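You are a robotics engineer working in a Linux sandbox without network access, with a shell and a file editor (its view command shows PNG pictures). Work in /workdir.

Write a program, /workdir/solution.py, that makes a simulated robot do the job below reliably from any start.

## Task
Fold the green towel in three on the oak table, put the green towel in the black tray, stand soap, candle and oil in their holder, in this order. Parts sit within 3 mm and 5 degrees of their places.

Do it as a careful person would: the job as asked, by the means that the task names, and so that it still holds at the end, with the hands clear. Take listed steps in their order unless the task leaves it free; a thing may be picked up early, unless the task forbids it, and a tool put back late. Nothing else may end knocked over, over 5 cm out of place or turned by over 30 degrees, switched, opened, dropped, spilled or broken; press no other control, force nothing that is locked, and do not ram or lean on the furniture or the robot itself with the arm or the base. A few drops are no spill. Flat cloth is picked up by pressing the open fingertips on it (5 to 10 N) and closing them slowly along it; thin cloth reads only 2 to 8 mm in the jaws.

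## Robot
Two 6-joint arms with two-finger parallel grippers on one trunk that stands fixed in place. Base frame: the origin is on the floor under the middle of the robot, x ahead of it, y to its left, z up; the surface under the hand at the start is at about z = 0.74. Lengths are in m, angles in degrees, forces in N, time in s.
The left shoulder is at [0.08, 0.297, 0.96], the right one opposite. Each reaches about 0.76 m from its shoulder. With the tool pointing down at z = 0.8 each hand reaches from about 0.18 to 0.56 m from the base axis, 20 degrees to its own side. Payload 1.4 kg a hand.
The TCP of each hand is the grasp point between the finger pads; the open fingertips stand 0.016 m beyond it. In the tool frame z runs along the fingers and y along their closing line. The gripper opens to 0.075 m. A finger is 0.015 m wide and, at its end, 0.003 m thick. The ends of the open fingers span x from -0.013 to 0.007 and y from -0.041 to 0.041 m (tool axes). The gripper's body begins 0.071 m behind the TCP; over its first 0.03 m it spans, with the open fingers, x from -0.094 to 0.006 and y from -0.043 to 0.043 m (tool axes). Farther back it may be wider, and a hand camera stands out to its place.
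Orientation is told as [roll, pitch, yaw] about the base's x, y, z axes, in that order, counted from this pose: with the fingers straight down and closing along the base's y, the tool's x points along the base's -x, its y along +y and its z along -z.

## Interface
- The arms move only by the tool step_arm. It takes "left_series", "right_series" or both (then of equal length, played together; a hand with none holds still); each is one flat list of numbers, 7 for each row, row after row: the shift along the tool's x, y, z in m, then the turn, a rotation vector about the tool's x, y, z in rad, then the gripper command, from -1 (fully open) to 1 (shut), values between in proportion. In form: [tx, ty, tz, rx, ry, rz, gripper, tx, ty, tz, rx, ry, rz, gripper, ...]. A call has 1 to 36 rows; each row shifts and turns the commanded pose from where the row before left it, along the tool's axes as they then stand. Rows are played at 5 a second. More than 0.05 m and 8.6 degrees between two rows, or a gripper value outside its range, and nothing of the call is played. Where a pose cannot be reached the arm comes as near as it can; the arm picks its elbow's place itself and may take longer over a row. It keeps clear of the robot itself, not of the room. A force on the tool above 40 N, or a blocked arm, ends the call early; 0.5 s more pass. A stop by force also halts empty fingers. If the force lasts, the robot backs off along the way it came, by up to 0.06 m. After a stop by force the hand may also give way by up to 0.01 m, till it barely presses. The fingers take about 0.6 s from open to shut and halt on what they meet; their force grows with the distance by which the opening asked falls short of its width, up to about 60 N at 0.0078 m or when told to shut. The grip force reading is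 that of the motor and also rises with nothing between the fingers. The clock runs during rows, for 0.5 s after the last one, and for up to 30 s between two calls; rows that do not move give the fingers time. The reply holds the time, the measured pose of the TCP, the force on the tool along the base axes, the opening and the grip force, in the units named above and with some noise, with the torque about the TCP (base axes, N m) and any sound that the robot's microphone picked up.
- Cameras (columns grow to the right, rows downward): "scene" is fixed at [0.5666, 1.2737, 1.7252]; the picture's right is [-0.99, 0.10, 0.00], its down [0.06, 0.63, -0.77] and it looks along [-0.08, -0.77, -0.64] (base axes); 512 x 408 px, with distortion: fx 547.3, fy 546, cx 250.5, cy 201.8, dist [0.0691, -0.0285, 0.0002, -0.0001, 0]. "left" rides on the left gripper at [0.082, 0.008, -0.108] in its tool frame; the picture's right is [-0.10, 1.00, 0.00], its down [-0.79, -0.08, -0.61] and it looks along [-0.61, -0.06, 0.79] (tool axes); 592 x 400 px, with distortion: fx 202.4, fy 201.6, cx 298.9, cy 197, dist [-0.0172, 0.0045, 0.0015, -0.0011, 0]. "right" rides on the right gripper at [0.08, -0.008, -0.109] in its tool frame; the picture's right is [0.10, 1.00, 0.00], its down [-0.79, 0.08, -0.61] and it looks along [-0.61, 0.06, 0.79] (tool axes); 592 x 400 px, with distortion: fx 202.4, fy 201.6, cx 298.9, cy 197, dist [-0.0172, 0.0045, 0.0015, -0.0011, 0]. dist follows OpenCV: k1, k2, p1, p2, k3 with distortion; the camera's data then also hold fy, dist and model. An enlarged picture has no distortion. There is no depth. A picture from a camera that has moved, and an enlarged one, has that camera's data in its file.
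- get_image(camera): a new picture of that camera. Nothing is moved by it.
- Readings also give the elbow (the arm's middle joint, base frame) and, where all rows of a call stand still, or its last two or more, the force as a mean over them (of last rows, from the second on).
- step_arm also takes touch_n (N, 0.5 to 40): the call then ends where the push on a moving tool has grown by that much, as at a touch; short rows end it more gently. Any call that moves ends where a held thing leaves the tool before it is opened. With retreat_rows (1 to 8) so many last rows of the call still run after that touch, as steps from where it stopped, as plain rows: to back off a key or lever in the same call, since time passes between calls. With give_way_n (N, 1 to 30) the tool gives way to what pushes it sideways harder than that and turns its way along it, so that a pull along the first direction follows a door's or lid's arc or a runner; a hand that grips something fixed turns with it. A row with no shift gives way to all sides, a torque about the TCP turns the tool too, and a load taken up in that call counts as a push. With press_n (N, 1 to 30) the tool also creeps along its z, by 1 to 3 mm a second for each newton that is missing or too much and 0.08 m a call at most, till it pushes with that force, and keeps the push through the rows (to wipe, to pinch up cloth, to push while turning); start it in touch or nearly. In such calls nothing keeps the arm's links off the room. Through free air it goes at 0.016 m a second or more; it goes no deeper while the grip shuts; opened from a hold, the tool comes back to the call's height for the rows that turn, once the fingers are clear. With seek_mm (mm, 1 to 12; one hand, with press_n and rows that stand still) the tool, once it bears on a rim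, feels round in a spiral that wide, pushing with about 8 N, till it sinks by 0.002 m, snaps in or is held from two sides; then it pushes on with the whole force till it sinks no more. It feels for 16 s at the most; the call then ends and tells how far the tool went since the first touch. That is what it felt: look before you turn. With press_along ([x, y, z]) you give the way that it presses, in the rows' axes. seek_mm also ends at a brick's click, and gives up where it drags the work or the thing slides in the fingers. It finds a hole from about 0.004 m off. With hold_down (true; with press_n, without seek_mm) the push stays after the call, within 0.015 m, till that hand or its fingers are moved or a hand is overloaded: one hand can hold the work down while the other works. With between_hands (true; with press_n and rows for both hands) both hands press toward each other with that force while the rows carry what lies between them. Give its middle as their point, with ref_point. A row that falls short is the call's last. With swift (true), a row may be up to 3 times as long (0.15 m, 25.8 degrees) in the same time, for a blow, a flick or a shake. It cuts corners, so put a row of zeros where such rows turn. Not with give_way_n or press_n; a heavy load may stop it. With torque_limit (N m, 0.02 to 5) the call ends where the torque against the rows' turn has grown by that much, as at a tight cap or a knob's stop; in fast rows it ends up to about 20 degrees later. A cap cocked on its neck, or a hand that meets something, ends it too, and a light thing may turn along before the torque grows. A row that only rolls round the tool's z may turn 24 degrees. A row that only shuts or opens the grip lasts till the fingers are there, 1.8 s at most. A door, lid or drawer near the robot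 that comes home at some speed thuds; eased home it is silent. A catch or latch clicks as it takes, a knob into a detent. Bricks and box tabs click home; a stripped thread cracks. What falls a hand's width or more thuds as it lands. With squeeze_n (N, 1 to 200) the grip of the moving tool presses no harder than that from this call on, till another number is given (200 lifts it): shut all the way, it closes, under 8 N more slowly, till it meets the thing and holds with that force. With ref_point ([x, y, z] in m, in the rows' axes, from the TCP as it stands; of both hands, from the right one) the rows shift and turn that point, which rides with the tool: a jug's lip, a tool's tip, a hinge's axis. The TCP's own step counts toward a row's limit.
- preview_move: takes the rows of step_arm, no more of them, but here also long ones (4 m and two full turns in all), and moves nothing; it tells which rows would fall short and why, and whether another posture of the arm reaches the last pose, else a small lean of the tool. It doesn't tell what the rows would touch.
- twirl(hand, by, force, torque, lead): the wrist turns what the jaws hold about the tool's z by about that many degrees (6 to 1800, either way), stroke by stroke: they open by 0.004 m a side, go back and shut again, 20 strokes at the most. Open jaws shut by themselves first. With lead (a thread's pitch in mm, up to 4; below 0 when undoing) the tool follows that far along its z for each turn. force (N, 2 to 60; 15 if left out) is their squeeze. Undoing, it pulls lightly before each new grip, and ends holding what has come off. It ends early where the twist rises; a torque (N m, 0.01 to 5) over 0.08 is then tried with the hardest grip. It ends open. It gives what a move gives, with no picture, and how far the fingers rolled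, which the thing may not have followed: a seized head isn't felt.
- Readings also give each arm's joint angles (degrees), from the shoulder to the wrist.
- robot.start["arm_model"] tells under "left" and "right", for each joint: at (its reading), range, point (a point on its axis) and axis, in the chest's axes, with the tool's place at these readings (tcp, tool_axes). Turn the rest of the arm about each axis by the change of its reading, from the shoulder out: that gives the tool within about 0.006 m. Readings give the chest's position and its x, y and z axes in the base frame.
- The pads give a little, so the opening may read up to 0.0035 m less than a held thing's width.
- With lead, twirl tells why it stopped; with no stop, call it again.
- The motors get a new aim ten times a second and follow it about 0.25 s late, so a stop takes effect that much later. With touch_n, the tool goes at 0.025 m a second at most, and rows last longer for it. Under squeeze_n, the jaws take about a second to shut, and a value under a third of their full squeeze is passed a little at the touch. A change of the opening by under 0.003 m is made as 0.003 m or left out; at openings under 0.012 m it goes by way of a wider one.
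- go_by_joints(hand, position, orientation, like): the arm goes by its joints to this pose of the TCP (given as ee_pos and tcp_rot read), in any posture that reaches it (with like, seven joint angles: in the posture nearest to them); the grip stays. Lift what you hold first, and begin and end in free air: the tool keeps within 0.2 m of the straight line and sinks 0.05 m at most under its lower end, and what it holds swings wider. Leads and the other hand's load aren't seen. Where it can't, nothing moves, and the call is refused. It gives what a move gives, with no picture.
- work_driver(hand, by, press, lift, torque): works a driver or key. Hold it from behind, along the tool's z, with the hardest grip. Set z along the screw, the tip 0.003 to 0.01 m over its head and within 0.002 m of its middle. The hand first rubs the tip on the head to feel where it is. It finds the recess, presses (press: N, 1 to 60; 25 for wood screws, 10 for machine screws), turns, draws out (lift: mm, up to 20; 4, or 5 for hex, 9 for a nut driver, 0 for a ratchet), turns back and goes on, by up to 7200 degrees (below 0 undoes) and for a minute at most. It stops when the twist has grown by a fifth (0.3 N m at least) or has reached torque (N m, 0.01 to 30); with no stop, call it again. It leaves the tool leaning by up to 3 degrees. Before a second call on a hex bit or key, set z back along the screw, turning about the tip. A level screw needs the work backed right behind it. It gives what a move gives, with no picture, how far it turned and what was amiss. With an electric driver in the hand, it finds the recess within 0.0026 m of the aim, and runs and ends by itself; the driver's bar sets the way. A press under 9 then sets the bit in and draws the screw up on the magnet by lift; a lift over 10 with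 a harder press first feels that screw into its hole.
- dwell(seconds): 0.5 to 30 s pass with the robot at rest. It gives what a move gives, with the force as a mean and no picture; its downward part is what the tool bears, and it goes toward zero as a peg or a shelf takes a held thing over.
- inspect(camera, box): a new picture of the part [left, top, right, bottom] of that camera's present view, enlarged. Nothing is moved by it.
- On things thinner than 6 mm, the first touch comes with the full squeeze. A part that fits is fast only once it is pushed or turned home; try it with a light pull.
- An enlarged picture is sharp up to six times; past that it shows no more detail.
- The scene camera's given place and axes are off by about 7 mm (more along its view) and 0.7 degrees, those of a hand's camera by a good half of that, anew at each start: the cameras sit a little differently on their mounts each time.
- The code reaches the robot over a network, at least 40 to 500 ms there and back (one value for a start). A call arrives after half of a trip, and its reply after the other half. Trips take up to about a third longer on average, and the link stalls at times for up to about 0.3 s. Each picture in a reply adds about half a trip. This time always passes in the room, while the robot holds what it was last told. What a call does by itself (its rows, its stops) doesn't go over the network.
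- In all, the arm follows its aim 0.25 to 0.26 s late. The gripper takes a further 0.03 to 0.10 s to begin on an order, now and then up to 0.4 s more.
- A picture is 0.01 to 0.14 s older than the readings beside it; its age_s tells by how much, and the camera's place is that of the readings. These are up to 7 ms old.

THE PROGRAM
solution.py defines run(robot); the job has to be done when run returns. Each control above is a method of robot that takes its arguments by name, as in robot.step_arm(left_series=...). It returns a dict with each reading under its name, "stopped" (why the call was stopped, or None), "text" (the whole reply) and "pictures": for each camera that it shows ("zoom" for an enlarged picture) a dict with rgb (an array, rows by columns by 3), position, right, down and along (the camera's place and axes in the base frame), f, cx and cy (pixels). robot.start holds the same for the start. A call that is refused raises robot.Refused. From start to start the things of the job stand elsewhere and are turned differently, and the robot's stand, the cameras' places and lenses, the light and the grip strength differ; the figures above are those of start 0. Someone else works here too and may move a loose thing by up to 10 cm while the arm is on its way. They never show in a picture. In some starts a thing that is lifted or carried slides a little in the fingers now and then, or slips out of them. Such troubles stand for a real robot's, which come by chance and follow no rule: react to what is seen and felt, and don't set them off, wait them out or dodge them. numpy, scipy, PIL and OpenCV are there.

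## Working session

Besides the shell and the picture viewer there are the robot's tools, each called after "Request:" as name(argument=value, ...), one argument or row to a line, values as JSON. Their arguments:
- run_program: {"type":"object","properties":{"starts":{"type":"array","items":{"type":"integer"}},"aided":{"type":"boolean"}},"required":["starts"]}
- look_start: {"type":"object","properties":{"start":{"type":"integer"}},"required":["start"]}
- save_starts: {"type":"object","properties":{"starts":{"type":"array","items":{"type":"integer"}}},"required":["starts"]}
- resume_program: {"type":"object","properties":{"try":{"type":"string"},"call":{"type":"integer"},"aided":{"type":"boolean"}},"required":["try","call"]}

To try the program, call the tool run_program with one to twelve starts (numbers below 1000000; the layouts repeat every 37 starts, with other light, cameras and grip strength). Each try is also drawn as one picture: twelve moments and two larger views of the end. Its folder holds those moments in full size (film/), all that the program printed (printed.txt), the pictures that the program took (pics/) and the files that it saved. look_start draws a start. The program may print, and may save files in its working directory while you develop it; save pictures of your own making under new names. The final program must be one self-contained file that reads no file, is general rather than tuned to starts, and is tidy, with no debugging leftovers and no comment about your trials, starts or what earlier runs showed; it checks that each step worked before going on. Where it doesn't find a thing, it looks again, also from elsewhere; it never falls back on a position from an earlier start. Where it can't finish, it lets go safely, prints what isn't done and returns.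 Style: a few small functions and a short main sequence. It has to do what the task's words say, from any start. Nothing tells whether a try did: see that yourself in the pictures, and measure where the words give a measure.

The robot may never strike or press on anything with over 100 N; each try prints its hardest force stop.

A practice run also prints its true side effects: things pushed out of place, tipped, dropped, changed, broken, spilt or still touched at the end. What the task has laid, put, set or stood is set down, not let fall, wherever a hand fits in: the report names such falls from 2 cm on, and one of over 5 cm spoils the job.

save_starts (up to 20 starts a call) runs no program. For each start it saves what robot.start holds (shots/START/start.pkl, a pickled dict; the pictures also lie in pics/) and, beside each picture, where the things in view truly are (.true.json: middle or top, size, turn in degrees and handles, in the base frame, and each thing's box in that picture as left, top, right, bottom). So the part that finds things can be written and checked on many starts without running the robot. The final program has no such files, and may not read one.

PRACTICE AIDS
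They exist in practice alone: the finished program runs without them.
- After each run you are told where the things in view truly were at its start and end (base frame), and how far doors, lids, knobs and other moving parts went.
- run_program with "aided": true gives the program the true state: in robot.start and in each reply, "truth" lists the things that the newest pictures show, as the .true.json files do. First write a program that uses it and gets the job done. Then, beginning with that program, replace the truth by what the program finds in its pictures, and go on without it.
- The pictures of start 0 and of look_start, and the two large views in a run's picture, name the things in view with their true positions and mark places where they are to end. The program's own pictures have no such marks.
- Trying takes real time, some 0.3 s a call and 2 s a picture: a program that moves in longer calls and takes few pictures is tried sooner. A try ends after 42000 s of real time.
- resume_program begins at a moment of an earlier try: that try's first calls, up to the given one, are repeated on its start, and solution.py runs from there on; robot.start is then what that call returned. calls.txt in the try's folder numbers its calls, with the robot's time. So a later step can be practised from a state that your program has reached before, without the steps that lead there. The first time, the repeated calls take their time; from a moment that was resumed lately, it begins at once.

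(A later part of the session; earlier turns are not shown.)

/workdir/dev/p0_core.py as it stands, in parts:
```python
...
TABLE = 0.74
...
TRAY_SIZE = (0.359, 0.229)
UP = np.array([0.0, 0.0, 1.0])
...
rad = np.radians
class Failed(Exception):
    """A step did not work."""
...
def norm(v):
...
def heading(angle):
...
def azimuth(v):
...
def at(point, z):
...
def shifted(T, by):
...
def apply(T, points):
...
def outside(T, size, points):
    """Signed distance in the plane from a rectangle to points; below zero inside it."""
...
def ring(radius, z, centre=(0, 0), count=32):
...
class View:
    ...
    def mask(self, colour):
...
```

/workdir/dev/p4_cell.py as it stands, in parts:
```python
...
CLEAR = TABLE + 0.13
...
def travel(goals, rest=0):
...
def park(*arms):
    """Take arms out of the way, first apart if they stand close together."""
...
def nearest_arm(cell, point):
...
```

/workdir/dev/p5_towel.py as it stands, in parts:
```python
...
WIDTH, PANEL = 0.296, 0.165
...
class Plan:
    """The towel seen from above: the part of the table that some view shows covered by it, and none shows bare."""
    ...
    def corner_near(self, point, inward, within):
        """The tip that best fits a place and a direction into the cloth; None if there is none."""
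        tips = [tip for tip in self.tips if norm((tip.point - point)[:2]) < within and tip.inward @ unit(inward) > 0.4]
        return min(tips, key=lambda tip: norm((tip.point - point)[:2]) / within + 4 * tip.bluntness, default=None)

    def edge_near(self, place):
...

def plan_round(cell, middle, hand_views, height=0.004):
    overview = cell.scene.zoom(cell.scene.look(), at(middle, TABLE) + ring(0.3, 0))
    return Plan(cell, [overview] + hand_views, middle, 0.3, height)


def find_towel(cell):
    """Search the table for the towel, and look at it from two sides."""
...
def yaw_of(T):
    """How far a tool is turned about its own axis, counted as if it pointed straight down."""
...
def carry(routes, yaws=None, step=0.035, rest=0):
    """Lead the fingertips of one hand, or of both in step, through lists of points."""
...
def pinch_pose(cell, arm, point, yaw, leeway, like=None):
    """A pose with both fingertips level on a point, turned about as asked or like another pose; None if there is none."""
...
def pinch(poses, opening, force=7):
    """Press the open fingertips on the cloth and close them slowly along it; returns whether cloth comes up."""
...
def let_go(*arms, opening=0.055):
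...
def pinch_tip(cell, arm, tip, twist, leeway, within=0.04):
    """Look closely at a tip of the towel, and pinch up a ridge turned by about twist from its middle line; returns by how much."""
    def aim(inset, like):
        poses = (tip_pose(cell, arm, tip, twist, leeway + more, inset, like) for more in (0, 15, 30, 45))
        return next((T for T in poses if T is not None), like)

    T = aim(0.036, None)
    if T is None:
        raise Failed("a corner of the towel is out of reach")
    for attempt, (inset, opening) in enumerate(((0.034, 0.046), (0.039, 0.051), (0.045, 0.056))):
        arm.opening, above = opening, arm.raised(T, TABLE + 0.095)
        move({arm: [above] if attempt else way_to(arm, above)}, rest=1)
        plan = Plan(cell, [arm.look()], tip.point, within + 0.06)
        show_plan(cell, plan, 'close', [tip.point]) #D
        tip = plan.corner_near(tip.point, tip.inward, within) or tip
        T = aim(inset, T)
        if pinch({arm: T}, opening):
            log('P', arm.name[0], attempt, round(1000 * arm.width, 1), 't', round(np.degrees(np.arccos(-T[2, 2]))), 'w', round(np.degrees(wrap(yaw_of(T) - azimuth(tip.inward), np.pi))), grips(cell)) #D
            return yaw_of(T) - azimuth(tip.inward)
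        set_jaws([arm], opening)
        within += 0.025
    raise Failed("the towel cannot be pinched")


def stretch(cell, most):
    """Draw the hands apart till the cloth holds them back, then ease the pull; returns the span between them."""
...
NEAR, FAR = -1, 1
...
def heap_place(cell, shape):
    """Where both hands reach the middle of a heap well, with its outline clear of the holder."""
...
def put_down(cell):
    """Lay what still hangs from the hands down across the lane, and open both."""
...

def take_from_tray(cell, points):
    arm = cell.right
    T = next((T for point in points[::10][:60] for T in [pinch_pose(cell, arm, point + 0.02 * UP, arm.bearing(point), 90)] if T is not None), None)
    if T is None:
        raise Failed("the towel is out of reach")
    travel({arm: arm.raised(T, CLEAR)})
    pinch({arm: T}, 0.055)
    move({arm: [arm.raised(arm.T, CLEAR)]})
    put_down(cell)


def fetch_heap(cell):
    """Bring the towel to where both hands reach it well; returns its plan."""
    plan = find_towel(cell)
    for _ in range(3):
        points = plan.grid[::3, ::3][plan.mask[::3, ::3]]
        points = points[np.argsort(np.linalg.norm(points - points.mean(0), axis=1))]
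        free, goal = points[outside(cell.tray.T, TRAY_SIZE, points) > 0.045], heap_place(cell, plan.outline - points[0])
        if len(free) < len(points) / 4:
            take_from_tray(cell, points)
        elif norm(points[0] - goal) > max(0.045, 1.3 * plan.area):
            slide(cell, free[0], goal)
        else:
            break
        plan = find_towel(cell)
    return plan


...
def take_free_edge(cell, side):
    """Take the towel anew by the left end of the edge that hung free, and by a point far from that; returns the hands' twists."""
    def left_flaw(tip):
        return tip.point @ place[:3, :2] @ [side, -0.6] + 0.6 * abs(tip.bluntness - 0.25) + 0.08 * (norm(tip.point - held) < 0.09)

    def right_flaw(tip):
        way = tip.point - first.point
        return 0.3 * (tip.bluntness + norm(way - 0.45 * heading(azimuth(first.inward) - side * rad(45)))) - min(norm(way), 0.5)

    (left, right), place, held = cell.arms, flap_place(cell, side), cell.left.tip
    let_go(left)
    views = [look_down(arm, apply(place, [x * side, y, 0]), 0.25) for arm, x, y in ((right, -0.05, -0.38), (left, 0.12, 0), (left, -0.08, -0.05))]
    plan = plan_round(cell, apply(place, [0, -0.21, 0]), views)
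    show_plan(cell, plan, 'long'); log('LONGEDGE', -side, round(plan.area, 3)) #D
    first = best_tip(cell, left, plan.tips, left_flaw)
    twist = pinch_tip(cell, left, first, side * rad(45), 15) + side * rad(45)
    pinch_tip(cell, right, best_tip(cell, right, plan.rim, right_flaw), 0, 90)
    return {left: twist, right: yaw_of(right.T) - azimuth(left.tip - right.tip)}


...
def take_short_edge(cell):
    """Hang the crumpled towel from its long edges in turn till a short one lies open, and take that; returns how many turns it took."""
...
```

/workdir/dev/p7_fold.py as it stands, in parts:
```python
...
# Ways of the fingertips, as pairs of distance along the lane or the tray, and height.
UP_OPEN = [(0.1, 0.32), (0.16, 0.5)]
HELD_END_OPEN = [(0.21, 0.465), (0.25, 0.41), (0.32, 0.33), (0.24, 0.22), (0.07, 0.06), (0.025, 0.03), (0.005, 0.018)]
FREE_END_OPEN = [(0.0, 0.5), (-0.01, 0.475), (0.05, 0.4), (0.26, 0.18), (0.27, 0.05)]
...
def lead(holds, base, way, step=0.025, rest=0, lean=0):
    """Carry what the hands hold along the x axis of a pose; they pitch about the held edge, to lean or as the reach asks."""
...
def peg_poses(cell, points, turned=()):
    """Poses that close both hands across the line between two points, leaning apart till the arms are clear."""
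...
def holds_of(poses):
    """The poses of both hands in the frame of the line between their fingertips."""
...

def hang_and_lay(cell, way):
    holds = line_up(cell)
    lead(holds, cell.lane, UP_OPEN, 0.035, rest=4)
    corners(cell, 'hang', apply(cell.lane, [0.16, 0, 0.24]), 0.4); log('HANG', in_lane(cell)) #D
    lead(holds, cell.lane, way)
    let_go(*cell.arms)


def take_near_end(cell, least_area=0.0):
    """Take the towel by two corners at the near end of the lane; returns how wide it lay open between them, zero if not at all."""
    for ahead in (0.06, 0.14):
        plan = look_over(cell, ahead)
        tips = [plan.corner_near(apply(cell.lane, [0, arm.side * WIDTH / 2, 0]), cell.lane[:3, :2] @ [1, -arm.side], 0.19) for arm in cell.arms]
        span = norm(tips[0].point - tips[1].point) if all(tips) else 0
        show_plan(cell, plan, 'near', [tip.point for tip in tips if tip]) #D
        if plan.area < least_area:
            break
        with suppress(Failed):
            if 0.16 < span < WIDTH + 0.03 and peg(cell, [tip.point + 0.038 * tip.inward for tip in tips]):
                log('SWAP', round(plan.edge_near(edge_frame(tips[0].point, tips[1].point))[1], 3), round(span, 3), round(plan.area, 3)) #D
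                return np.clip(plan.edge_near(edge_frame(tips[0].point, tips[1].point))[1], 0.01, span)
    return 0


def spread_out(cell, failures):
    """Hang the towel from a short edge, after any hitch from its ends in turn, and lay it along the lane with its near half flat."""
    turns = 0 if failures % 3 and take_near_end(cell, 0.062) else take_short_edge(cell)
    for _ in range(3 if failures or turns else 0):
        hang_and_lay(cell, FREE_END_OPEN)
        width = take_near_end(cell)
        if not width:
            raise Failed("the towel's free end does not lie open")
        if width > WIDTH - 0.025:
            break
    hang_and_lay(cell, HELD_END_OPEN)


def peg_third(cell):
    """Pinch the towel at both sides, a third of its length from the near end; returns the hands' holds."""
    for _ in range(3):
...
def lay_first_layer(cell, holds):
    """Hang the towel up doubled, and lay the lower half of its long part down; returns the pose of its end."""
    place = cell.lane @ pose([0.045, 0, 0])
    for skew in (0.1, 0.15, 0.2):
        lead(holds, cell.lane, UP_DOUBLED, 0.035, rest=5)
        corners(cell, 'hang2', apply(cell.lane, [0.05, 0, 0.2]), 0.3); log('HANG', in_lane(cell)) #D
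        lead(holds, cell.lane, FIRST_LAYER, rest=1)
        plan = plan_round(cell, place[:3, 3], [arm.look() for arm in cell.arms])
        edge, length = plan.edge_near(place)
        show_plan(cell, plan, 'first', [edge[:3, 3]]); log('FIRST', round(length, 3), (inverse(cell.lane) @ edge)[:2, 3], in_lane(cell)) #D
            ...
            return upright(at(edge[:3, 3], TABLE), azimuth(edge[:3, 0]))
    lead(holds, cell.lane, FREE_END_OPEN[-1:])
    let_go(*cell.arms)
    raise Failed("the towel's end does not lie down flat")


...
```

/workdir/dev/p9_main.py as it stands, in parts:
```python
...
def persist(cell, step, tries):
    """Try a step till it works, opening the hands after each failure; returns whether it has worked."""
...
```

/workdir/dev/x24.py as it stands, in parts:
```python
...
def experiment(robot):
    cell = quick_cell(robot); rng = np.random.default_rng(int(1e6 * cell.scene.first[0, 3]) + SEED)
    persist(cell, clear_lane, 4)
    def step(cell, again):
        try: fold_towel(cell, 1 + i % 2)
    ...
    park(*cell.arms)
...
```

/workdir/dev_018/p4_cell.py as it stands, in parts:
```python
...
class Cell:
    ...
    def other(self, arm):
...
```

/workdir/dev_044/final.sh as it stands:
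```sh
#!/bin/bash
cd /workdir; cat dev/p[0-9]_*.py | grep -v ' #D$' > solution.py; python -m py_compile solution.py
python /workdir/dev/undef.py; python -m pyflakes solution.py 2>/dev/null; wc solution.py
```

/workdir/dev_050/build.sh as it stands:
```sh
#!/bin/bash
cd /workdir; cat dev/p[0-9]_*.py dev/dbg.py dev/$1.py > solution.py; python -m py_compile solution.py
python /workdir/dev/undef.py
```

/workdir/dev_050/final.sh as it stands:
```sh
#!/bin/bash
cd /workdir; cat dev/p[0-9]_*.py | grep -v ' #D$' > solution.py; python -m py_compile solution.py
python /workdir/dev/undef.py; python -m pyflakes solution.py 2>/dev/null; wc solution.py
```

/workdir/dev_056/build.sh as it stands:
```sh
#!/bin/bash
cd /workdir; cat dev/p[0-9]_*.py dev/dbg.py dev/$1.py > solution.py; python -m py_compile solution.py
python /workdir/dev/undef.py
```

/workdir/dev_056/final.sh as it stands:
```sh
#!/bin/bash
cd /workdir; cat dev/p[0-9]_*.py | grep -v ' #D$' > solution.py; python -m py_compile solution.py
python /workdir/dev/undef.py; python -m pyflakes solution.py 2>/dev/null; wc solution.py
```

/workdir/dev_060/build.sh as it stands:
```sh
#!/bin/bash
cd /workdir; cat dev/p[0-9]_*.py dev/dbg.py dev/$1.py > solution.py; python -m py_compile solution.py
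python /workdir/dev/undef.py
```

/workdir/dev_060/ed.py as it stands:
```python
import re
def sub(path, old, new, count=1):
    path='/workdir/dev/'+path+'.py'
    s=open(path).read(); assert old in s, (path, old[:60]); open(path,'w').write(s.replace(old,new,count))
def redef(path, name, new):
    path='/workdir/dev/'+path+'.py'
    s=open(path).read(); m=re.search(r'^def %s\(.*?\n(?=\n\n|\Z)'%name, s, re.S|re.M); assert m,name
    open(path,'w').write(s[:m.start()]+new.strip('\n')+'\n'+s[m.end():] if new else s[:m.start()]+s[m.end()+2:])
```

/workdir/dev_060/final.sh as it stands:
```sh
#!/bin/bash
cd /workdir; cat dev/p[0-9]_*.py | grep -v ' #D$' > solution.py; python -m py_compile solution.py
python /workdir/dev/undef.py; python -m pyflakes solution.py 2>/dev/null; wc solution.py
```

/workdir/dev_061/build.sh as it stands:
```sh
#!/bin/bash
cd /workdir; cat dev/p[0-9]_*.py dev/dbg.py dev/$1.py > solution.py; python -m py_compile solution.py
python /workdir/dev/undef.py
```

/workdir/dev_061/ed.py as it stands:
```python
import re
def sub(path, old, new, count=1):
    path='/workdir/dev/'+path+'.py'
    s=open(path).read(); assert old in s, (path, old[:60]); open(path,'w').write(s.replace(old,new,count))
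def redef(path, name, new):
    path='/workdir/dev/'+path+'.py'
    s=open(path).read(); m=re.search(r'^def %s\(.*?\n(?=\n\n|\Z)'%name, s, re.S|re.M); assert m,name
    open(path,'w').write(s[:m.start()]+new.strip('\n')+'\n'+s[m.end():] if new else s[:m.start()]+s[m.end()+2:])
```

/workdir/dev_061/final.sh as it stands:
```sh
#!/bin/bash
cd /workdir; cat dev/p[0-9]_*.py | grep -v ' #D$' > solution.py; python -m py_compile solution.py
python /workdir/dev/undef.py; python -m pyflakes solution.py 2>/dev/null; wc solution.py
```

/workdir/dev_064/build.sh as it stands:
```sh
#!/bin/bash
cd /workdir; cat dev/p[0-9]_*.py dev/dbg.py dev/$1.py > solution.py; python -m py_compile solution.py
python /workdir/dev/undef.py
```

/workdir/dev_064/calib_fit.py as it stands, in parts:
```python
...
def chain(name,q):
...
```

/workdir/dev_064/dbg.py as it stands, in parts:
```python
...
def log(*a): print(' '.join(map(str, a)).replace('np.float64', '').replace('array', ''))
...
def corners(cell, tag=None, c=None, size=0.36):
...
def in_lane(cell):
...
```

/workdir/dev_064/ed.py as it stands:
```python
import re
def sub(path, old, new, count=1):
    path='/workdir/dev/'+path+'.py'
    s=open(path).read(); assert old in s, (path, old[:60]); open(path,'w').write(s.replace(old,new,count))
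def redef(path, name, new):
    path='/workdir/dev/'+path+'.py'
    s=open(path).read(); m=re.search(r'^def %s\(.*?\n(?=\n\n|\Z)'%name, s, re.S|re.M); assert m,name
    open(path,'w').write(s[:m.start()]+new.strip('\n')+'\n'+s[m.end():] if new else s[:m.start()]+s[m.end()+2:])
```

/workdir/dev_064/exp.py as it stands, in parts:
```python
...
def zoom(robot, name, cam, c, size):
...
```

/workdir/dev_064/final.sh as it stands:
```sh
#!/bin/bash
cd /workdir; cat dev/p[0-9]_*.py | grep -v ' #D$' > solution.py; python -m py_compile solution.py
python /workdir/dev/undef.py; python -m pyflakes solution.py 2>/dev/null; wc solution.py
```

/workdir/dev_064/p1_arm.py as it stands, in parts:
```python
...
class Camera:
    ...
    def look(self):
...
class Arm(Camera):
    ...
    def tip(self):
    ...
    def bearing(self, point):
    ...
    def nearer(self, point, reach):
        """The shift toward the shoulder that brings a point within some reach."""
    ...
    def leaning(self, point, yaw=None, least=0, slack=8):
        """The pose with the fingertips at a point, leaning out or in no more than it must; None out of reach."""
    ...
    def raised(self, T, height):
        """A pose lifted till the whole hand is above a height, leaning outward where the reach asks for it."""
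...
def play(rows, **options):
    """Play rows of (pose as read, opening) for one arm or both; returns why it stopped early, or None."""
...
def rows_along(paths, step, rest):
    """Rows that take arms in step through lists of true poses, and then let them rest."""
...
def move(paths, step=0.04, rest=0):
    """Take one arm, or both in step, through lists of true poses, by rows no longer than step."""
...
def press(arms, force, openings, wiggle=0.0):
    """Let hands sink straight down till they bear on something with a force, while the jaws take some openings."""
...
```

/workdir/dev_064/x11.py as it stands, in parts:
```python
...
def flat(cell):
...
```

```bash
cd /workdir/dev; python - <<'EOF'
from ed import *
sub('p5_towel','''        return min(tips, key=lambda tip: norm((tip.point - point)[:2]) / within + 4 * tip.bluntness, default=None)
''','''        return min(tips, key=lambda tip: norm((tip.point - point)[:2]) / within + 4 * (abs(tip.bluntness - 0.28) + tip.bulk), default=None)

    def rim_near(self, point, within):
        return min((tip for tip in self.rim if norm(tip.point - point) < within), key=lambda tip: norm(tip.point - point), default=None)
''')
redef('p5_towel','plan_round','''
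def plan_round(cell, middle, hand_views, height=0.004, half=0.3):
    overview = cell.scene.zoom(cell.scene.look(), at(middle, TABLE) + ring(half, 0))
    return Plan(cell, [overview] + hand_views, middle, half, height)
''')
sub('p5_towel','plan = plan_round(cell, apply(place, [0, -0.21, 0]), views)','plan = plan_round(cell, apply(place, [0, -0.18, 0]), views, half=0.38)')
sub('p5_towel','tip = plan.corner_near(tip.point, tip.inward, within) or tip','tip = plan.corner_near(tip.point, tip.inward, within) or plan.rim_near(tip.point, 0.1 * attempt) or tip')
redef('p5_towel','slide','''
def room_along(cell, starts, goal):
    """How far straight ways across the table keep from the tray and the holder."""
    return np.min([outside(thing.T, thing.size, np.linspace(starts, goal, 12)) for thing in (cell.tray, cell.holder)], (0, 1))


def slide(cell, start, goal):
    """Press two fingertips on the towel and push it across the table; returns whether there is a way for that."""
    arm = nearest_arm(cell, start)
    ends = [point + arm.nearer(start, 0.64) for point in (start, goal)]
    path = [arm.leaning(at(point, TABLE + 0.04), arm.bearing(start)) for point in np.linspace(*ends, 6)]
    if any(T is None for T in path) or room_along(cell, *ends) < 0.04:
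        return False
    park(arm.other)
    arm.opening = 0.05
    travel({arm: path[0]}, rest=1)
    press([arm], 5, [0.05] * 8)
    sunk = (arm.tip[2] - TABLE - 0.04) * UP
    log('SLIDE', arm.name, start[:2], goal[:2], round(arm.tip[2] - TABLE, 3)) #D
    play(rows_along({arm: [shifted(T, sunk) for T in path]}, 0.012, 1), press_n=5)
    move({arm: [arm.raised(arm.T, CLEAR)]})
    return True
''')
redef('p5_towel','take_from_tray','''
def lift_over(cell, points):
    """Pinch the towel at the first of some points that a hand can get at, and lay it down across the lane."""
    park(*cell.arms)
    for point in points:
        arm = nearest_arm(cell, point)
        T = pinch_pose(cell, arm, point + 0.02 * UP, arm.bearing(point), 90)
        if T is not None:
            log('LIFTOVER', point) #D
            travel({arm: arm.raised(T, CLEAR)})
            pinch({arm: T}, 0.055)
            move({arm: [arm.raised(arm.T, CLEAR)]})
            return put_down(cell)
    raise Failed("the towel is out of reach")
''')
redef('p5_towel','fetch_heap','''
def fetch_heap(cell):
    """Bring the towel to where both hands reach it well; returns its plan."""
    plan = find_towel(cell)
    for _ in range(3):
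        points = plan.grid[::3, ::3][plan.mask[::3, ::3]]
        points = points[np.argsort(np.linalg.norm(points - points.mean(0), axis=1))]
        off_tray, goal = outside(cell.tray.T, TRAY_SIZE, points) > 0.045, heap_place(cell, plan.outline - points[0])
        if off_tray.mean() > 0.25 and norm(points[0] - goal) < max(0.045, 1.3 * plan.area):
            break
        free = points[room_along(cell, points, goal) > 0.045]
        if len(free) < len(points) / 4 or not slide(cell, free[0], goal):
            lift_over(cell, chain(points[off_tray][::10][:30], points[::10][:60]))
        plan = find_towel(cell)
    return plan
''')
sub('p7_fold','UP_OPEN = [(0.1, 0.32), (0.16, 0.5)]\n','UP_OPEN = {FAR: [(0.1, 0.16), (0.1, 0.32), (0.16, 0.5)], NEAR: [(0.27, 0.16), (0.27, 0.32), (0.16, 0.5)]}\n')
redef('p7_fold','line_up','''
def line_up(cell, station):
    """Bring two held corners side by side over the lane, drawn apart; returns the hands' holds."""
    def ends(ahead, height):
        return apply(cell.lane, [[ahead, span / 2, height], [ahead, -span / 2, height]])

    turned = [arm for arm in cell.arms if heading(yaw_of(arm.T)) @ (arm.other.tip - arm.tip) < 0]
    span = max(stretch(cell, 0.2), 0.16)
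    carry({arm: [arm.tip + 0.07 * UP, end] for arm, end in zip(cell.arms, ends(*station))},
          {arm: azimuth(cell.lane[:3, 0]) + arm.side * rad(90 if arm in turned else -90) for arm in cell.arms}, step=0.03)
    span = stretch(cell, WIDTH - 0.03) - 0.008
    if span < 0.135:
        raise Failed("the hands hold the towel too close together")
    return holds_of(peg_poses(cell, ends(*HELD_END_OPEN[-1]), turned))
''')
redef('p7_fold','hang_and_lay','''
def hang_up(cell, side=FAR):
    """Lift the towel clear by the short edge in the hands, the left one being at its near or far end; returns their holds."""
    holds = line_up(cell, UP_OPEN[side][0])
    lead(holds, cell.lane, UP_OPEN[side][1:], 0.035, rest=4)
    corners(cell, 'hang', apply(cell.lane, [0.16, 0, 0.24]), 0.4); log('HANG', in_lane(cell)) #D
    return holds


def lay_down(cell, holds, way):
    lead(holds, cell.lane, way)
    let_go(*cell.arms)
''')
sub('p7_fold','if 0.16 < span < WIDTH + 0.03','if 0.18 < span < WIDTH + 0.03')
redef('p7_fold','spread_out','''
def spread_out(cell, failures):
    """Hang the towel from a short edge, after any hitch from its ends in turn, and lay it along the lane with its near half flat."""
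    turns = 0 if failures % 3 and take_near_end(cell, 0.062) else take_short_edge(cell)
    holds = hang_up(cell, NEAR if turns % 2 else FAR)
    for _ in range(3 if failures or turns else 0):
        lay_down(cell, holds, FREE_END_OPEN)
        width = take_near_end(cell)
        if not width:
            raise Failed("the towel's free end does not lie open")
        holds = hang_up(cell)
        if width > WIDTH - 0.025:
            break
    lay_down(cell, holds, HELD_END_OPEN)
''')
sub('p7_fold','''    lead(holds, cell.lane, FREE_END_OPEN[-1:])
    let_go(*cell.arms)
''','''    lay_down(cell, holds, FREE_END_OPEN[-1:])
''')
sub('x24','int(1e6 * cell.scene.first[0, 3])','abs(int(1e6 * cell.scene.first[0, 3]))')
sub('x24','persist(cell, clear_lane, 4)','persist(cell, clear_lane, 10)')
EOF
./build.sh x24; grep -n "hang_and_lay\|take_from_tray" p*.py
```

```text
(no output)
```

Request:
run_program(
  starts=[204,66,62,70,71,2021,2014],
  aided=true,
)

```text
start 204: the program ran to its end; ended at 722 s after 395 calls; force stops 0; side effects: none; picture: runs/070_start204/film.png
truly, at the start (base frame, m): green towel middle [0.542, 0.024, 0.771], its own corners [[0.433, 0.098, 0.744], [0.535, 0.091, 0.743], [0.67, -0.049, 0.743], [0.543, 0.086, 0.761]], 18% lying open; guest tray top [0.411, -0.373, 0.745], turned -69.0 degrees; stone holder middle [0.498, 0.361, 0.755], turned 26.0 degrees; guest soap middle [0.306, 0.487, 0.77], turned 32.0 degrees; votive candle middle [0.403, 0.526, 0.767], turned 161.0 degrees; bath oil middle [0.297, 0.278, 0.782], turned 68.0 degrees; black tray middle [0.411, -0.373, 0.751], turned -69.0 degrees
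truly, at the end (base frame, m): green towel middle [0.589, 0.046, 0.755], its own corners [[0.573, 0.102, 0.773], [0.618, -0.156, 0.743], [0.405, 0.055, 0.746], [0.476, 0.148, 0.768]], 39% lying open; guest tray top [0.411, -0.373, 0.745], turned -69.0 degrees; stone holder middle [0.498, 0.361, 0.755], turned 26.0 degrees; guest soap middle [0.306, 0.487, 0.77], turned 32.0 degrees; bath oil middle [0.297, 0.278, 0.782], turned 68.0 degrees

start 66: the program ran to its end; ended at 1398 s after 743 calls; force stops 0; side effects: none; picture: runs/070_start66/film.png
truly, at the start (base frame, m): green towel middle [0.433, 0.174, 0.769], its own corners [[0.34, 0.258, 0.748], [0.43, 0.236, 0.743], [0.551, 0.085, 0.743], [0.46, 0.244, 0.743]], 18% lying open; oak table top [0.485, 0.17, 0.74], turned 90.0 degrees; guest tray top [0.375, -0.187, 0.745], turned -68.0 degrees; stone holder middle [0.33, 0.415, 0.755], turned -9.0 degrees; guest soap middle [0.407, 0.639, 0.77], turned -24.0 degrees; votive candle middle [0.483, 0.529, 0.767], turned 58.0 degrees; bath oil middle [0.52, 0.645, 0.782], turned 152.0 degrees; black tray middle [0.375, -0.187, 0.751], turned -68.0 degrees
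truly, at the end (base frame, m): green towel middle [0.422, 0.162, 0.749], its own corners [[0.343, 0.012, 0.744], [0.338, 0.31, 0.745], [0.462, 0.311, 0.749], [0.477, 0.016, 0.749]], 37% lying open; oak table top [0.485, 0.17, 0.74], turned 90.0 degrees; guest tray top [0.375, -0.187, 0.745], turned -68.0 degrees; stone holder middle [0.33, 0.415, 0.755], turned -9.0 degrees; guest soap middle [0.407, 0.639, 0.77], turned -24.0 degrees; votive candle middle [0.483, 0.529, 0.767], turned 58.0 degrees; bath oil middle [0.52, 0.645, 0.782], turned 152.0 degrees

start 62: the program ran to its end; ended at 948 s after 527 calls; force stops 0; side effects: none; picture: runs/070_start62/film.png
truly, at the start (base frame, m): green towel middle [0.556, -0.229, 0.77], its own corners [[0.508, -0.111, 0.745], [0.586, -0.183, 0.743], [0.615, -0.359, 0.743], [0.601, -0.186, 0.743]], 18% lying open; oak table top [0.585, -0.23, 0.74], turned 90.0 degrees; guest tray top [0.46, -0.55, 0.745], turned -106.0 degrees; stone holder middle [0.65, 0.079, 0.755], turned -125.0 degrees; guest soap middle [0.316, 0.167, 0.77], turned -110.0 degrees; votive candle middle [0.46, 0.071, 0.767], turned 149.0 degrees; bath oil middle [0.46, 0.278, 0.782], turned 73.0 degrees; black pebble middle [0.41, 0.631, 0.748], turned -93.0 degrees; red pebble middle [0.495, 0.638, 0.749], turned -95.0 degrees; grey pebble middle [0.411, 0.774, 0.749], turned -86.0 degrees; black tray middle [0.46, -0.55, 0.751], turned -106.0 degrees
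truly, at the end (base frame, m): green towel middle [0.444, -0.173, 0.749], its own corners [[0.391, -0.324, 0.743], [0.378, -0.027, 0.743], [0.482, -0.022, 0.749], [0.504, -0.316, 0.749]], 36% lying open; oak table top [0.585, -0.23, 0.74], turned 90.0 degrees; guest tray top [0.459, -0.55, 0.745], turned -106.0 degrees; stone holder middle [0.65, 0.079, 0.755], turned -125.0 degrees; guest soap middle [0.316, 0.167, 0.77], turned -110.0 degrees; votive candle middle [0.418, 0.152, 0.767], turned 65.0 degrees; bath oil middle [0.46, 0.278, 0.782], turned 73.0 degrees

start 70: the program ran to its end; ended at 700 s after 374 calls; force stops 0; side effects: none; picture: runs/070_start70/film.png
truly, at the start (base frame, m): green towel middle [0.565, -0.186, 0.767], its own corners [[0.459, -0.109, 0.751], [0.573, -0.132, 0.743], [0.669, -0.288, 0.743], [0.594, -0.134, 0.743]], 19% lying open; oak table top [0.585, -0.13, 0.74], turned 90.0 degrees; guest tray top [0.491, -0.41, 0.745], turned -82.0 degrees; stone holder middle [0.681, 0.246, 0.755], turned -51.0 degrees; guest soap middle [0.467, 0.187, 0.77], turned 133.0 degrees; votive candle middle [0.325, 0.36, 0.767], turned -93.0 degrees; bath oil middle [0.468, 0.091, 0.782], turned -100.0 degrees; black tray middle [0.491, -0.41, 0.751], turned -82.0 degrees
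truly, at the end (base frame, m): green towel middle [0.353, -0.023, 0.768], its own corners [[0.374, -0.073, 0.743], [0.421, 0.04, 0.743], [0.414, 0.051, 0.753], [0.315, -0.043, 0.742]], 19% lying open; oak table top [0.585, -0.13, 0.74], turned 90.0 degrees; guest tray top [0.491, -0.41, 0.745], turned -82.0 degrees; stone holder middle [0.681, 0.246, 0.755], turned -51.0 degrees; guest soap middle [0.467, 0.187, 0.77], turned 133.0 degrees; votive candle middle [0.325, 0.36, 0.767], turned -93.0 degrees; bath oil middle [0.468, 0.316, 0.782], turned -64.0 degrees

start 71: the program ran to its end; ended at 720 s after 436 calls; force stops 0; side effects: none; picture: runs/070_start71/film.png
truly, at the start (base frame, m): green towel middle [0.496, -0.226, 0.766], its own corners [[0.381, -0.168, 0.749], [0.489, -0.171, 0.743], [0.604, -0.307, 0.75], [0.5, -0.17, 0.749]], 21% lying open; oak table top [0.585, -0.28, 0.74], turned 90.0 degrees; guest tray top [0.549, -0.621, 0.745], turned -78.0 degrees; stone holder middle [0.512, 0.023, 0.755], turned 0.0 degrees; guest soap middle [0.346, 0.041, 0.77], turned -14.0 degrees; votive candle middle [0.409, 0.149, 0.767], turned 152.0 degrees; bath oil middle [0.396, -0.034, 0.782], turned -89.0 degrees; black pebble middle [0.41, 0.581, 0.748], turned -93.0 degrees; red pebble middle [0.495, 0.588, 0.749], turned -95.0 degrees; candle cup middle [0.58, 0.58, 0.746], turned 90.0 degrees; grey pebble middle [0.411, 0.724, 0.749], turned -86.0 degrees; candle cup middle [0.58, 0.66, 0.746], turned 90.0 degrees; white pebble middle [0.494, 0.735, 0.748], turned -84.0 degrees
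truly, at the end (base frame, m): green towel middle [0.469, -0.216, 0.749], its own corners [[0.529, -0.062, 0.755], [0.544, -0.359, 0.749], [0.393, -0.369, 0.743], [0.38, -0.072, 0.744]], 36% lying open; oak table top [0.585, -0.28, 0.74], turned 90.0 degrees; guest tray top [0.549, -0.621, 0.745], turned -78.0 degrees; stone holder middle [0.512, 0.023, 0.755], turned 0.0 degrees; guest soap middle [0.491, 0.21, 0.77], turned -12.0 degrees; votive candle middle [0.409, 0.149, 0.767], turned 152.0 degrees; bath oil middle [0.312, 0.116, 0.782], turned -167.0 degrees

start 2021: the program ran to its end; ended at 639 s after 333 calls; force stops 0; side effects: none; picture: runs/070_start2021/film.png
truly, at the start (base frame, m): green towel middle [0.461, -0.379, 0.766], its own corners [[0.346, -0.324, 0.747], [0.449, -0.325, 0.743], [0.585, -0.444, 0.744], [0.461, -0.332, 0.743]], 21% lying open; oak table top [0.485, -0.33, 0.74], turned 90.0 degrees; guest tray top [0.418, -0.668, 0.745], turned -106.0 degrees; stone holder middle [0.507, -0.05, 0.755], turned -3.0 degrees; guest soap middle [0.316, 0.039, 0.77], turned 68.0 degrees; votive candle middle [0.264, -0.177, 0.767], turned 121.0 degrees; bath oil middle [0.334, -0.046, 0.782], turned 57.0 degrees; black pebble middle [0.309, 0.531, 0.748], turned -93.0 degrees; red pebble middle [0.395, 0.538, 0.749], turned -95.0 degrees; candle cup middle [0.48, 0.53, 0.746], turned 90.0 degrees; candle cup middle [0.48, 0.61, 0.746], turned 90.0 degrees; grey pebble middle [0.31, 0.674, 0.749], turned -86.0 degrees; white pebble middle [0.394, 0.685, 0.748], turned -84.0 degrees; tea light middle [0.555, 0.61, 0.748], turned 90.0 degrees; black tray middle [0.418, -0.668, 0.751], turned -106.0 degrees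; yellow pebble middle [0.48, 0.706, 0.748], turned -88.0 degrees
truly, at the end (base frame, m): green towel middle [0.434, -0.261, 0.75], its own corners [[0.497, -0.411, 0.749], [0.505, -0.114, 0.749], [0.353, -0.114, 0.743], [0.357, -0.412, 0.743]], 35% lying open; oak table top [0.485, -0.33, 0.74], turned 90.0 degrees; guest tray top [0.418, -0.668, 0.745], turned -106.0 degrees; stone holder middle [0.507, -0.05, 0.755], turned -3.0 degrees; guest soap middle [0.4, 0.079, 0.77], turned 146.0 degrees; votive candle middle [0.28, 0.079, 0.767], turned 137.0 degrees; bath oil middle [0.433, 0.169, 0.782], turned 62.0 degrees; black pebble middle [0.309, 0.531, 0.748], turned -93.0 degrees; grey pebble middle [0.31, 0.674, 0.749], turned -86.0 degrees

start 2014: the program ran to its end; ended at 932 s after 535 calls; force stops 0; side effects: none; picture: runs/070_start2014/film.png
truly, at the start (base frame, m): green towel middle [0.402, -0.013, 0.768], its own corners [[0.291, 0.049, 0.747], [0.392, 0.048, 0.742], [0.529, -0.086, 0.743], [0.395, 0.051, 0.764]], 18% lying open; oak table top [0.485, -0.03, 0.74], turned 90.0 degrees; guest tray top [0.415, -0.427, 0.745], turned -93.0 degrees; stone holder middle [0.621, 0.27, 0.755], turned 11.0 degrees; guest soap middle [0.254, 0.446, 0.77], turned -29.0 degrees; votive candle middle [0.433, 0.455, 0.767], turned -173.0 degrees; bath oil middle [0.279, 0.336, 0.782], turned -2.0 degrees
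truly, at the end (base frame, m): green towel middle [0.608, -0.016, 0.758], its own corners [[0.658, -0.095, 0.747], [0.477, 0.066, 0.745], [0.577, -0.21, 0.743], [0.619, 0.004, 0.752]], 29% lying open; oak table top [0.485, -0.03, 0.74], turned 90.0 degrees; guest tray top [0.415, -0.427, 0.745], turned -93.0 degrees; stone holder middle [0.621, 0.27, 0.755], turned 11.0 degrees; guest soap middle [0.254, 0.446, 0.77], turned -29.0 degrees; votive candle middle [0.433, 0.455, 0.767], turned -173.0 degrees; bath oil middle [0.279, 0.336, 0.782], turned -2.0 degrees
```

```bash
cd /workdir; python dev/t52.py 070; grep -h "find \|misfit\|FAILED" runs/070_start204/log.txt | head -20
```

```text
2014 
    r:c2@26 l:c1@36 S438 again | near123 l:c0@14 r:c3@29 S436 turned again | far122 l:c1@32 r:c2@39 S431 r:c0@32 S237 S263 swap28/28 S223 S239 GOOD
    r:c1@21 l:c3@102 S343 | near57 l:c2@12 r:c1@34 S441 turned again | far65 l:c3@49 r:c1@53 S487 r:c2@26 S206 S244 swap14/21 S170 S185 NOTOPEN
    r:c1@32 l:c3@79 S383 r:c2@28 S247 S284 NOTOPEN
2021 
    r:c2@51 l:c1@26 S428 again | near72 NO CORNER OF THE TOWEL IS WITHIN REACH ['STEP', 'FOLD@take_short_edge/take_free_edge
    r:c2@31 REACH@take_short_edge/draw_out
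    r:c0@101 l:c2@34 S462 r:c3@35 S201 S240 swap29/29 S224 S240 GOOD
204 
    r:c2@28 l:c1@29 S425 again | near82 l:c0@41 r:c2@39 S532 r:c1@24 S203 S259 swap29/28 S228 S248 GOOD
    r:c1@77 l:c3@58 S407 r:c2@35 S312 S310 NOTOPEN
    r:c2@34 l:c0@128 S431 r:c1@38 S224 S269 NOTOPEN
62 
    r:c2@34 l:c1@26 S430 again | near137 l:c0@28 r:c3@26 S426 turned r:c1@42 S178 S187 swap22/21 S176 S178 swap20/26 S217 S253 swap30/29 S224 S241 GOOD
    r:c1@29 NO CORNER OF THE TOWEL IS WITHIN REACH ['STEP', 'FOLD@take_short_edge/draw_out
    r:c1@42 l:c2@84 S325 | near75 l:c3@28 r:c1@27 S521 again | far84 l:c2@32 r:c1@20 S409 r:c3@36 S206 S249 swap22/29 S223 S240 swap29/30 S224 S241 GOOD
66 
    r:c2@13 l:c1@29 S438 again | near137 l:c0@28 r:c3@31 S442 turned again | far134 l:c1@30 r:c2@30 S436 r:c0@25 S201 S216 swap29/29 S228 S239 GOOD
    r:c0@78 l:c3@21 S398 again | near86 l:c3@29 r:c1@111 S453 turned again | far90 l:c3@26 r:c0@14 S514 turned again | near78 l:c3@38 r:c0@92 S468 again | far89 l:c3@28 r:c1@75 S493 turned again | near89 l:c3@38 r:c0@105 S464 turned again | far104 l:c3@30 r:c0@13 THE TOWEL DOES NOT COME OPEN ['STEP', 'FOLD_TOWEL', '@fold_towel/spread_out
    r:c0@43 l:c2@66 S386 r:c3@34 S202 S222 swap23/23 S192 S196 swap30/29 S227 S244 GOOD
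70 
    r:c2@34 l:c1@31 S455 again | near122 l:c0@39 r:c3@60 S400 r:c1@37 S234 S212 swap24/32 S261 S279 NOTOPEN
    r:c2@33 l:c0@21 S531 r:c1@22 S219 S266 swap28/28 S226 S250 GOOD
    r:c2@89 NO CORNER OF THE TOWEL IS WITHIN REACH ['STEP', 'FOLD@take_short_edge/draw_out
71 
    r:c2@27 l:c1@45 S417 again | near95 l:c0@16 r:c2@62 S459 r:c1@28 S216 S235 swap28/29 S220 S240 GOOD
    r:c1@33 NO CORNER OF THE TOWEL IS WITHIN REACH ['STEP', 'FOLD@take_short_edge/draw_out
    r:c2@40 l:c0@57 S449 r:c1@32 S204 S271 swap13/18 S199 S225 swap30/30 S225 S240 GOOD
5 7 5 14
FAILED the towel's free end does not lie open ['step', 'fold_towel', 'spread_out']
FAILED the towel's free end does not lie open ['step', 'fold_towel', 'spread_out']
```

```bash
cd /workdir; for s in 62 70 71 2021; do echo == $s; grep -v '^  #' runs/070_start$s/log.txt | grep -B7 "FAILED.*draw_out" | cut -c1-150 | grep -v STATE; ls runs/070_start$s | grep 'fail.png\|heap\|trail' | tr '\n' ' '; grep LANE runs/070_start$s/log.txt; done
```

```text
== 62
PACK [0.303 0.177] 0.99 ([[149, 0, 3], [-149, 0, 3], [153, 130, 8], [-143, 132, 9]], 0.38, 0.78)
GOOD
CRUMPLE
TRY 1
P r 0 4.2 t 0 w 0 r:c1@29
TROUBLE no corner of the towel is within reach
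Trouble: no corner of the towel is within reach
FAILED no corner of the towel is within reach ['step', 'fold_towel', 'spread_out', 'take_short_edge', 'draw_out', 'best_tip']
dbg_03_heap.png dbg_05_trail.png dbg_28_heap.png dbg_30_fail.png dbg_32_heap.png dbg_34_trail.png LANE [ 0.32 -0.19] 0
== 70
GOOD
CRUMPLE
TRY 2
SLIDE right [ 0.379 -0.054] [0.39 0.  ] 0.034
P r 0 8.7 t 0 w -15 r:c2@89
TROUBLE no corner of the towel is within reach
Trouble: no corner of the towel is within reach
FAILED no corner of the towel is within reach ['step', 'fold_towel', 'spread_out', 'take_short_edge', 'draw_out', 'best_tip']
dbg_03_heap.png dbg_05_trail.png dbg_22_fail.png dbg_24_heap.png dbg_26_trail.png dbg_40_heap.png dbg_42_fail.png LANE [ 0.33 -0.09] 0
== 71
PACK [0.305 0.184] 0.98 ([[148, 0, 3], [-148, 0, 3], [-145, 121, 9], [150, 129, 9]], 0.37, 0.783)
GOOD
CRUMPLE
TRY 1
P r 0 7.8 t 0 w -60 r:c1@33
TROUBLE no corner of the towel is within reach
Trouble: no corner of the towel is within reach
FAILED no corner of the towel is within reach ['step', 'fold_towel', 'spread_out', 'take_short_edge', 'draw_out', 'best_tip']
dbg_04_heap.png dbg_06_trail.png dbg_26_heap.png dbg_28_fail.png dbg_30_heap.png dbg_32_trail.png LANE [ 0.32 -0.23] 0
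== 2021
SLIDE right [ 0.491 -0.331] [ 0.292 -0.144] 0.024
SLIDE right [ 0.395 -0.229] [ 0.292 -0.124] 0.023
SLIDE right [ 0.372 -0.21 ] [ 0.292 -0.124] 0.026
P r 0 6.0 t 0 w -15 r:c2@31
END [ 0.18 -0.2 ] -13 0.31 [ 1 -1 -1]
TROUBLE a corner of the towel is out of reach
Trouble: a corner of the towel is out of reach
FAILED a corner of the towel is out of reach ['step', 'fold_towel', 'spread_out', 'take_short_edge', 'draw_out', 'pinch_tip']
dbg_05_heap.png dbg_07_trail.png dbg_12_fail.png dbg_15_heap.png dbg_17_trail.png dbg_18_fail.png dbg_20_heap.png dbg_22_trail.png LANE [ 0.3  -0.27] 0
```

```bash
cd /workdir; python dev/sel.py 300 4 70:62:28,30 70:70:40,42 70:71:26,28 70:2021:15,17; grep -A16 "TRY 1" runs/070_start62/log.txt | cut -c1-170
```

```text
(1200, 528)
TRY 1
  #262 t=477/1140 L28 [0.381 0.008 0.92 ] w39.5 F[-2  3 -2] R28 [ 0.388 -0.348  0.917] w54.9 F[ 2  0 -1]    
  #267 t=484/1145 L26 [0.014 0.522 1.025] w39.5 F[ 1 -2 -3] R26 [ 0.028 -0.552  1.029] w54.9 F[-1  0  0]    
  #269 t=489/1148 R21 [ 0.294 -0.121  1.023] w54.9 F[4 2 3]    
  #273 t=493/1151 R12 [ 0.317 -0.12   0.852] w45.9 F[-1  0  2]    
  #275 t=496/1156 R7 [ 0.311 -0.123  0.769] w45.6 F[ 0 -1  7]    
  #276 t=500/1180 R16 [ 0.314 -0.125  0.766] w4.5 F[ 1  0 10] {'press_n': 7, 'press_along': [-0.00250524816421242, 0.006129026394724237, 0.9999780791432823]}   
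  #277 t=502/1188 R5 [ 0.313 -0.124  0.783] w4.2 F[ 0  0 -1]    
P r 0 4.2 t 0 w 0 r:c1@29
  #279 t=505/1200 R15 [ 0.365 -0.391  0.975] w4.2 F[-5  0 -3]    
  #280 t=511/1222 L23 [0.351 0.001 0.95 ] w39.5 F[-2  2 -2]    
TROUBLE no corner of the towel is within reach
  #286 t=514/1238 L4 [ 0.351 -0.001  0.95 ] w75.0 F[-4  5 -2]    
  #287 t=519/1258 L22 [0.018 0.523 1.019] w75.0 F[0 1 1]    
  #288 t=526/1278 R28 [ 0.337 -0.072  0.797] w3.9 F[1 1 0]    
  #289 t=532/1296 L4 [0.017 0.523 1.019] w75.0 F[0 1 1] R4 [ 0.337 -0.072  0.796] w75.0 F[-2 -2  1]    
Trouble: no corner of the towel is within reach
```

View /workdir/tmp/a.png

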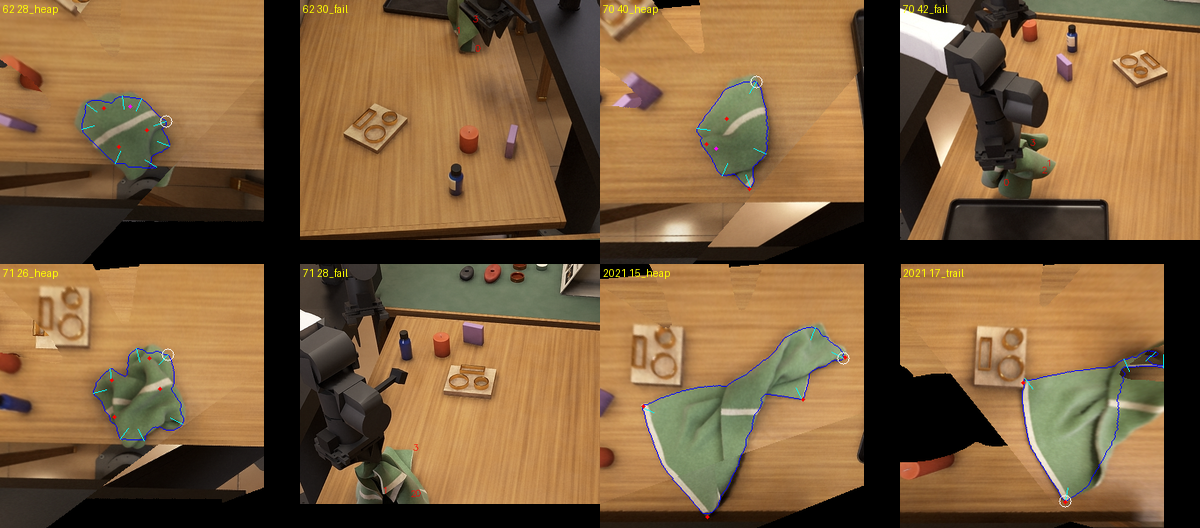

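```bash
cd /workdir; cat dev/x26.py; dev/build.sh x26
```

```text
def experiment(robot):
    cell = Cell(robot); cell.extra = {}
    persist(cell, get_bearings, TRIES); report_things(cell); save_state(cell, 'cal')
TRIES = 1
```

Request:
run_program(
  starts=[204],
  aided=true,
)

```text
start 204: the program ran to its end; ended at 228 s after 148 calls; force stops 0; side effects: none; picture: runs/071_start204/film.png
truly, at the start (base frame, m): green towel middle [0.542, 0.024, 0.771], its own corners [[0.433, 0.098, 0.744], [0.535, 0.091, 0.743], [0.67, -0.049, 0.743], [0.543, 0.086, 0.761]], 18% lying open; guest tray top [0.411, -0.373, 0.745], turned -69.0 degrees; stone holder middle [0.498, 0.361, 0.755], turned 26.0 degrees; guest soap middle [0.306, 0.487, 0.77], turned 32.0 degrees; votive candle middle [0.403, 0.526, 0.767], turned 161.0 degrees; bath oil middle [0.297, 0.278, 0.782], turned 68.0 degrees; black tray middle [0.411, -0.373, 0.751], turned -69.0 degrees
truly, at the end (base frame, m): green towel middle [0.542, 0.024, 0.771], its own corners [[0.433, 0.098, 0.744], [0.535, 0.091, 0.743], [0.67, -0.049, 0.743], [0.543, 0.086, 0.761]], 18% lying open; guest tray top [0.411, -0.373, 0.745], turned -69.0 degrees; stone holder middle [0.498, 0.361, 0.755], turned 26.0 degrees; guest soap middle [0.306, 0.487, 0.77], turned 32.0 degrees; votive candle middle [0.403, 0.526, 0.767], turned 161.0 degrees; bath oil middle [0.297, 0.278, 0.782], turned 68.0 degrees
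```

```bash
cd /workdir; grep -v '^  #' runs/071_start204/log.txt | cut -c1-140; dev/final.sh; cp solution.py solution_072.py; mkdir -p dev_072; cp dev/p[0-9]_*.py dev_072/
```

```text
find tray scene 0.96 0.58
find holder left 0.34 1.0
find holder left 0.76 1.0
find soap left 1.0 1.0
find candle left 0.96 1.0
find oil scene 0.71 1.0
find tray scene 0.97 0.56
find holder left 0.81 1.0
find soap left 1.0 1.0
find candle left 1.0 1.0
find oil scene 0.78 1.0
misfit 0.6509717250767169 [5, 2, 1, 2]
    table [19.2 -9.2] 0.5
    tray [19.4  1.3] -0.7
    holder [4.3 2.7] 1.0
    soap [ 1.  -1.6] 1.2
    candle [-1.   1.6] 17.7
    oil [22.6 -7. ] -39.8
STATE cal call 148
  2333  14446 112780 solution.py
```

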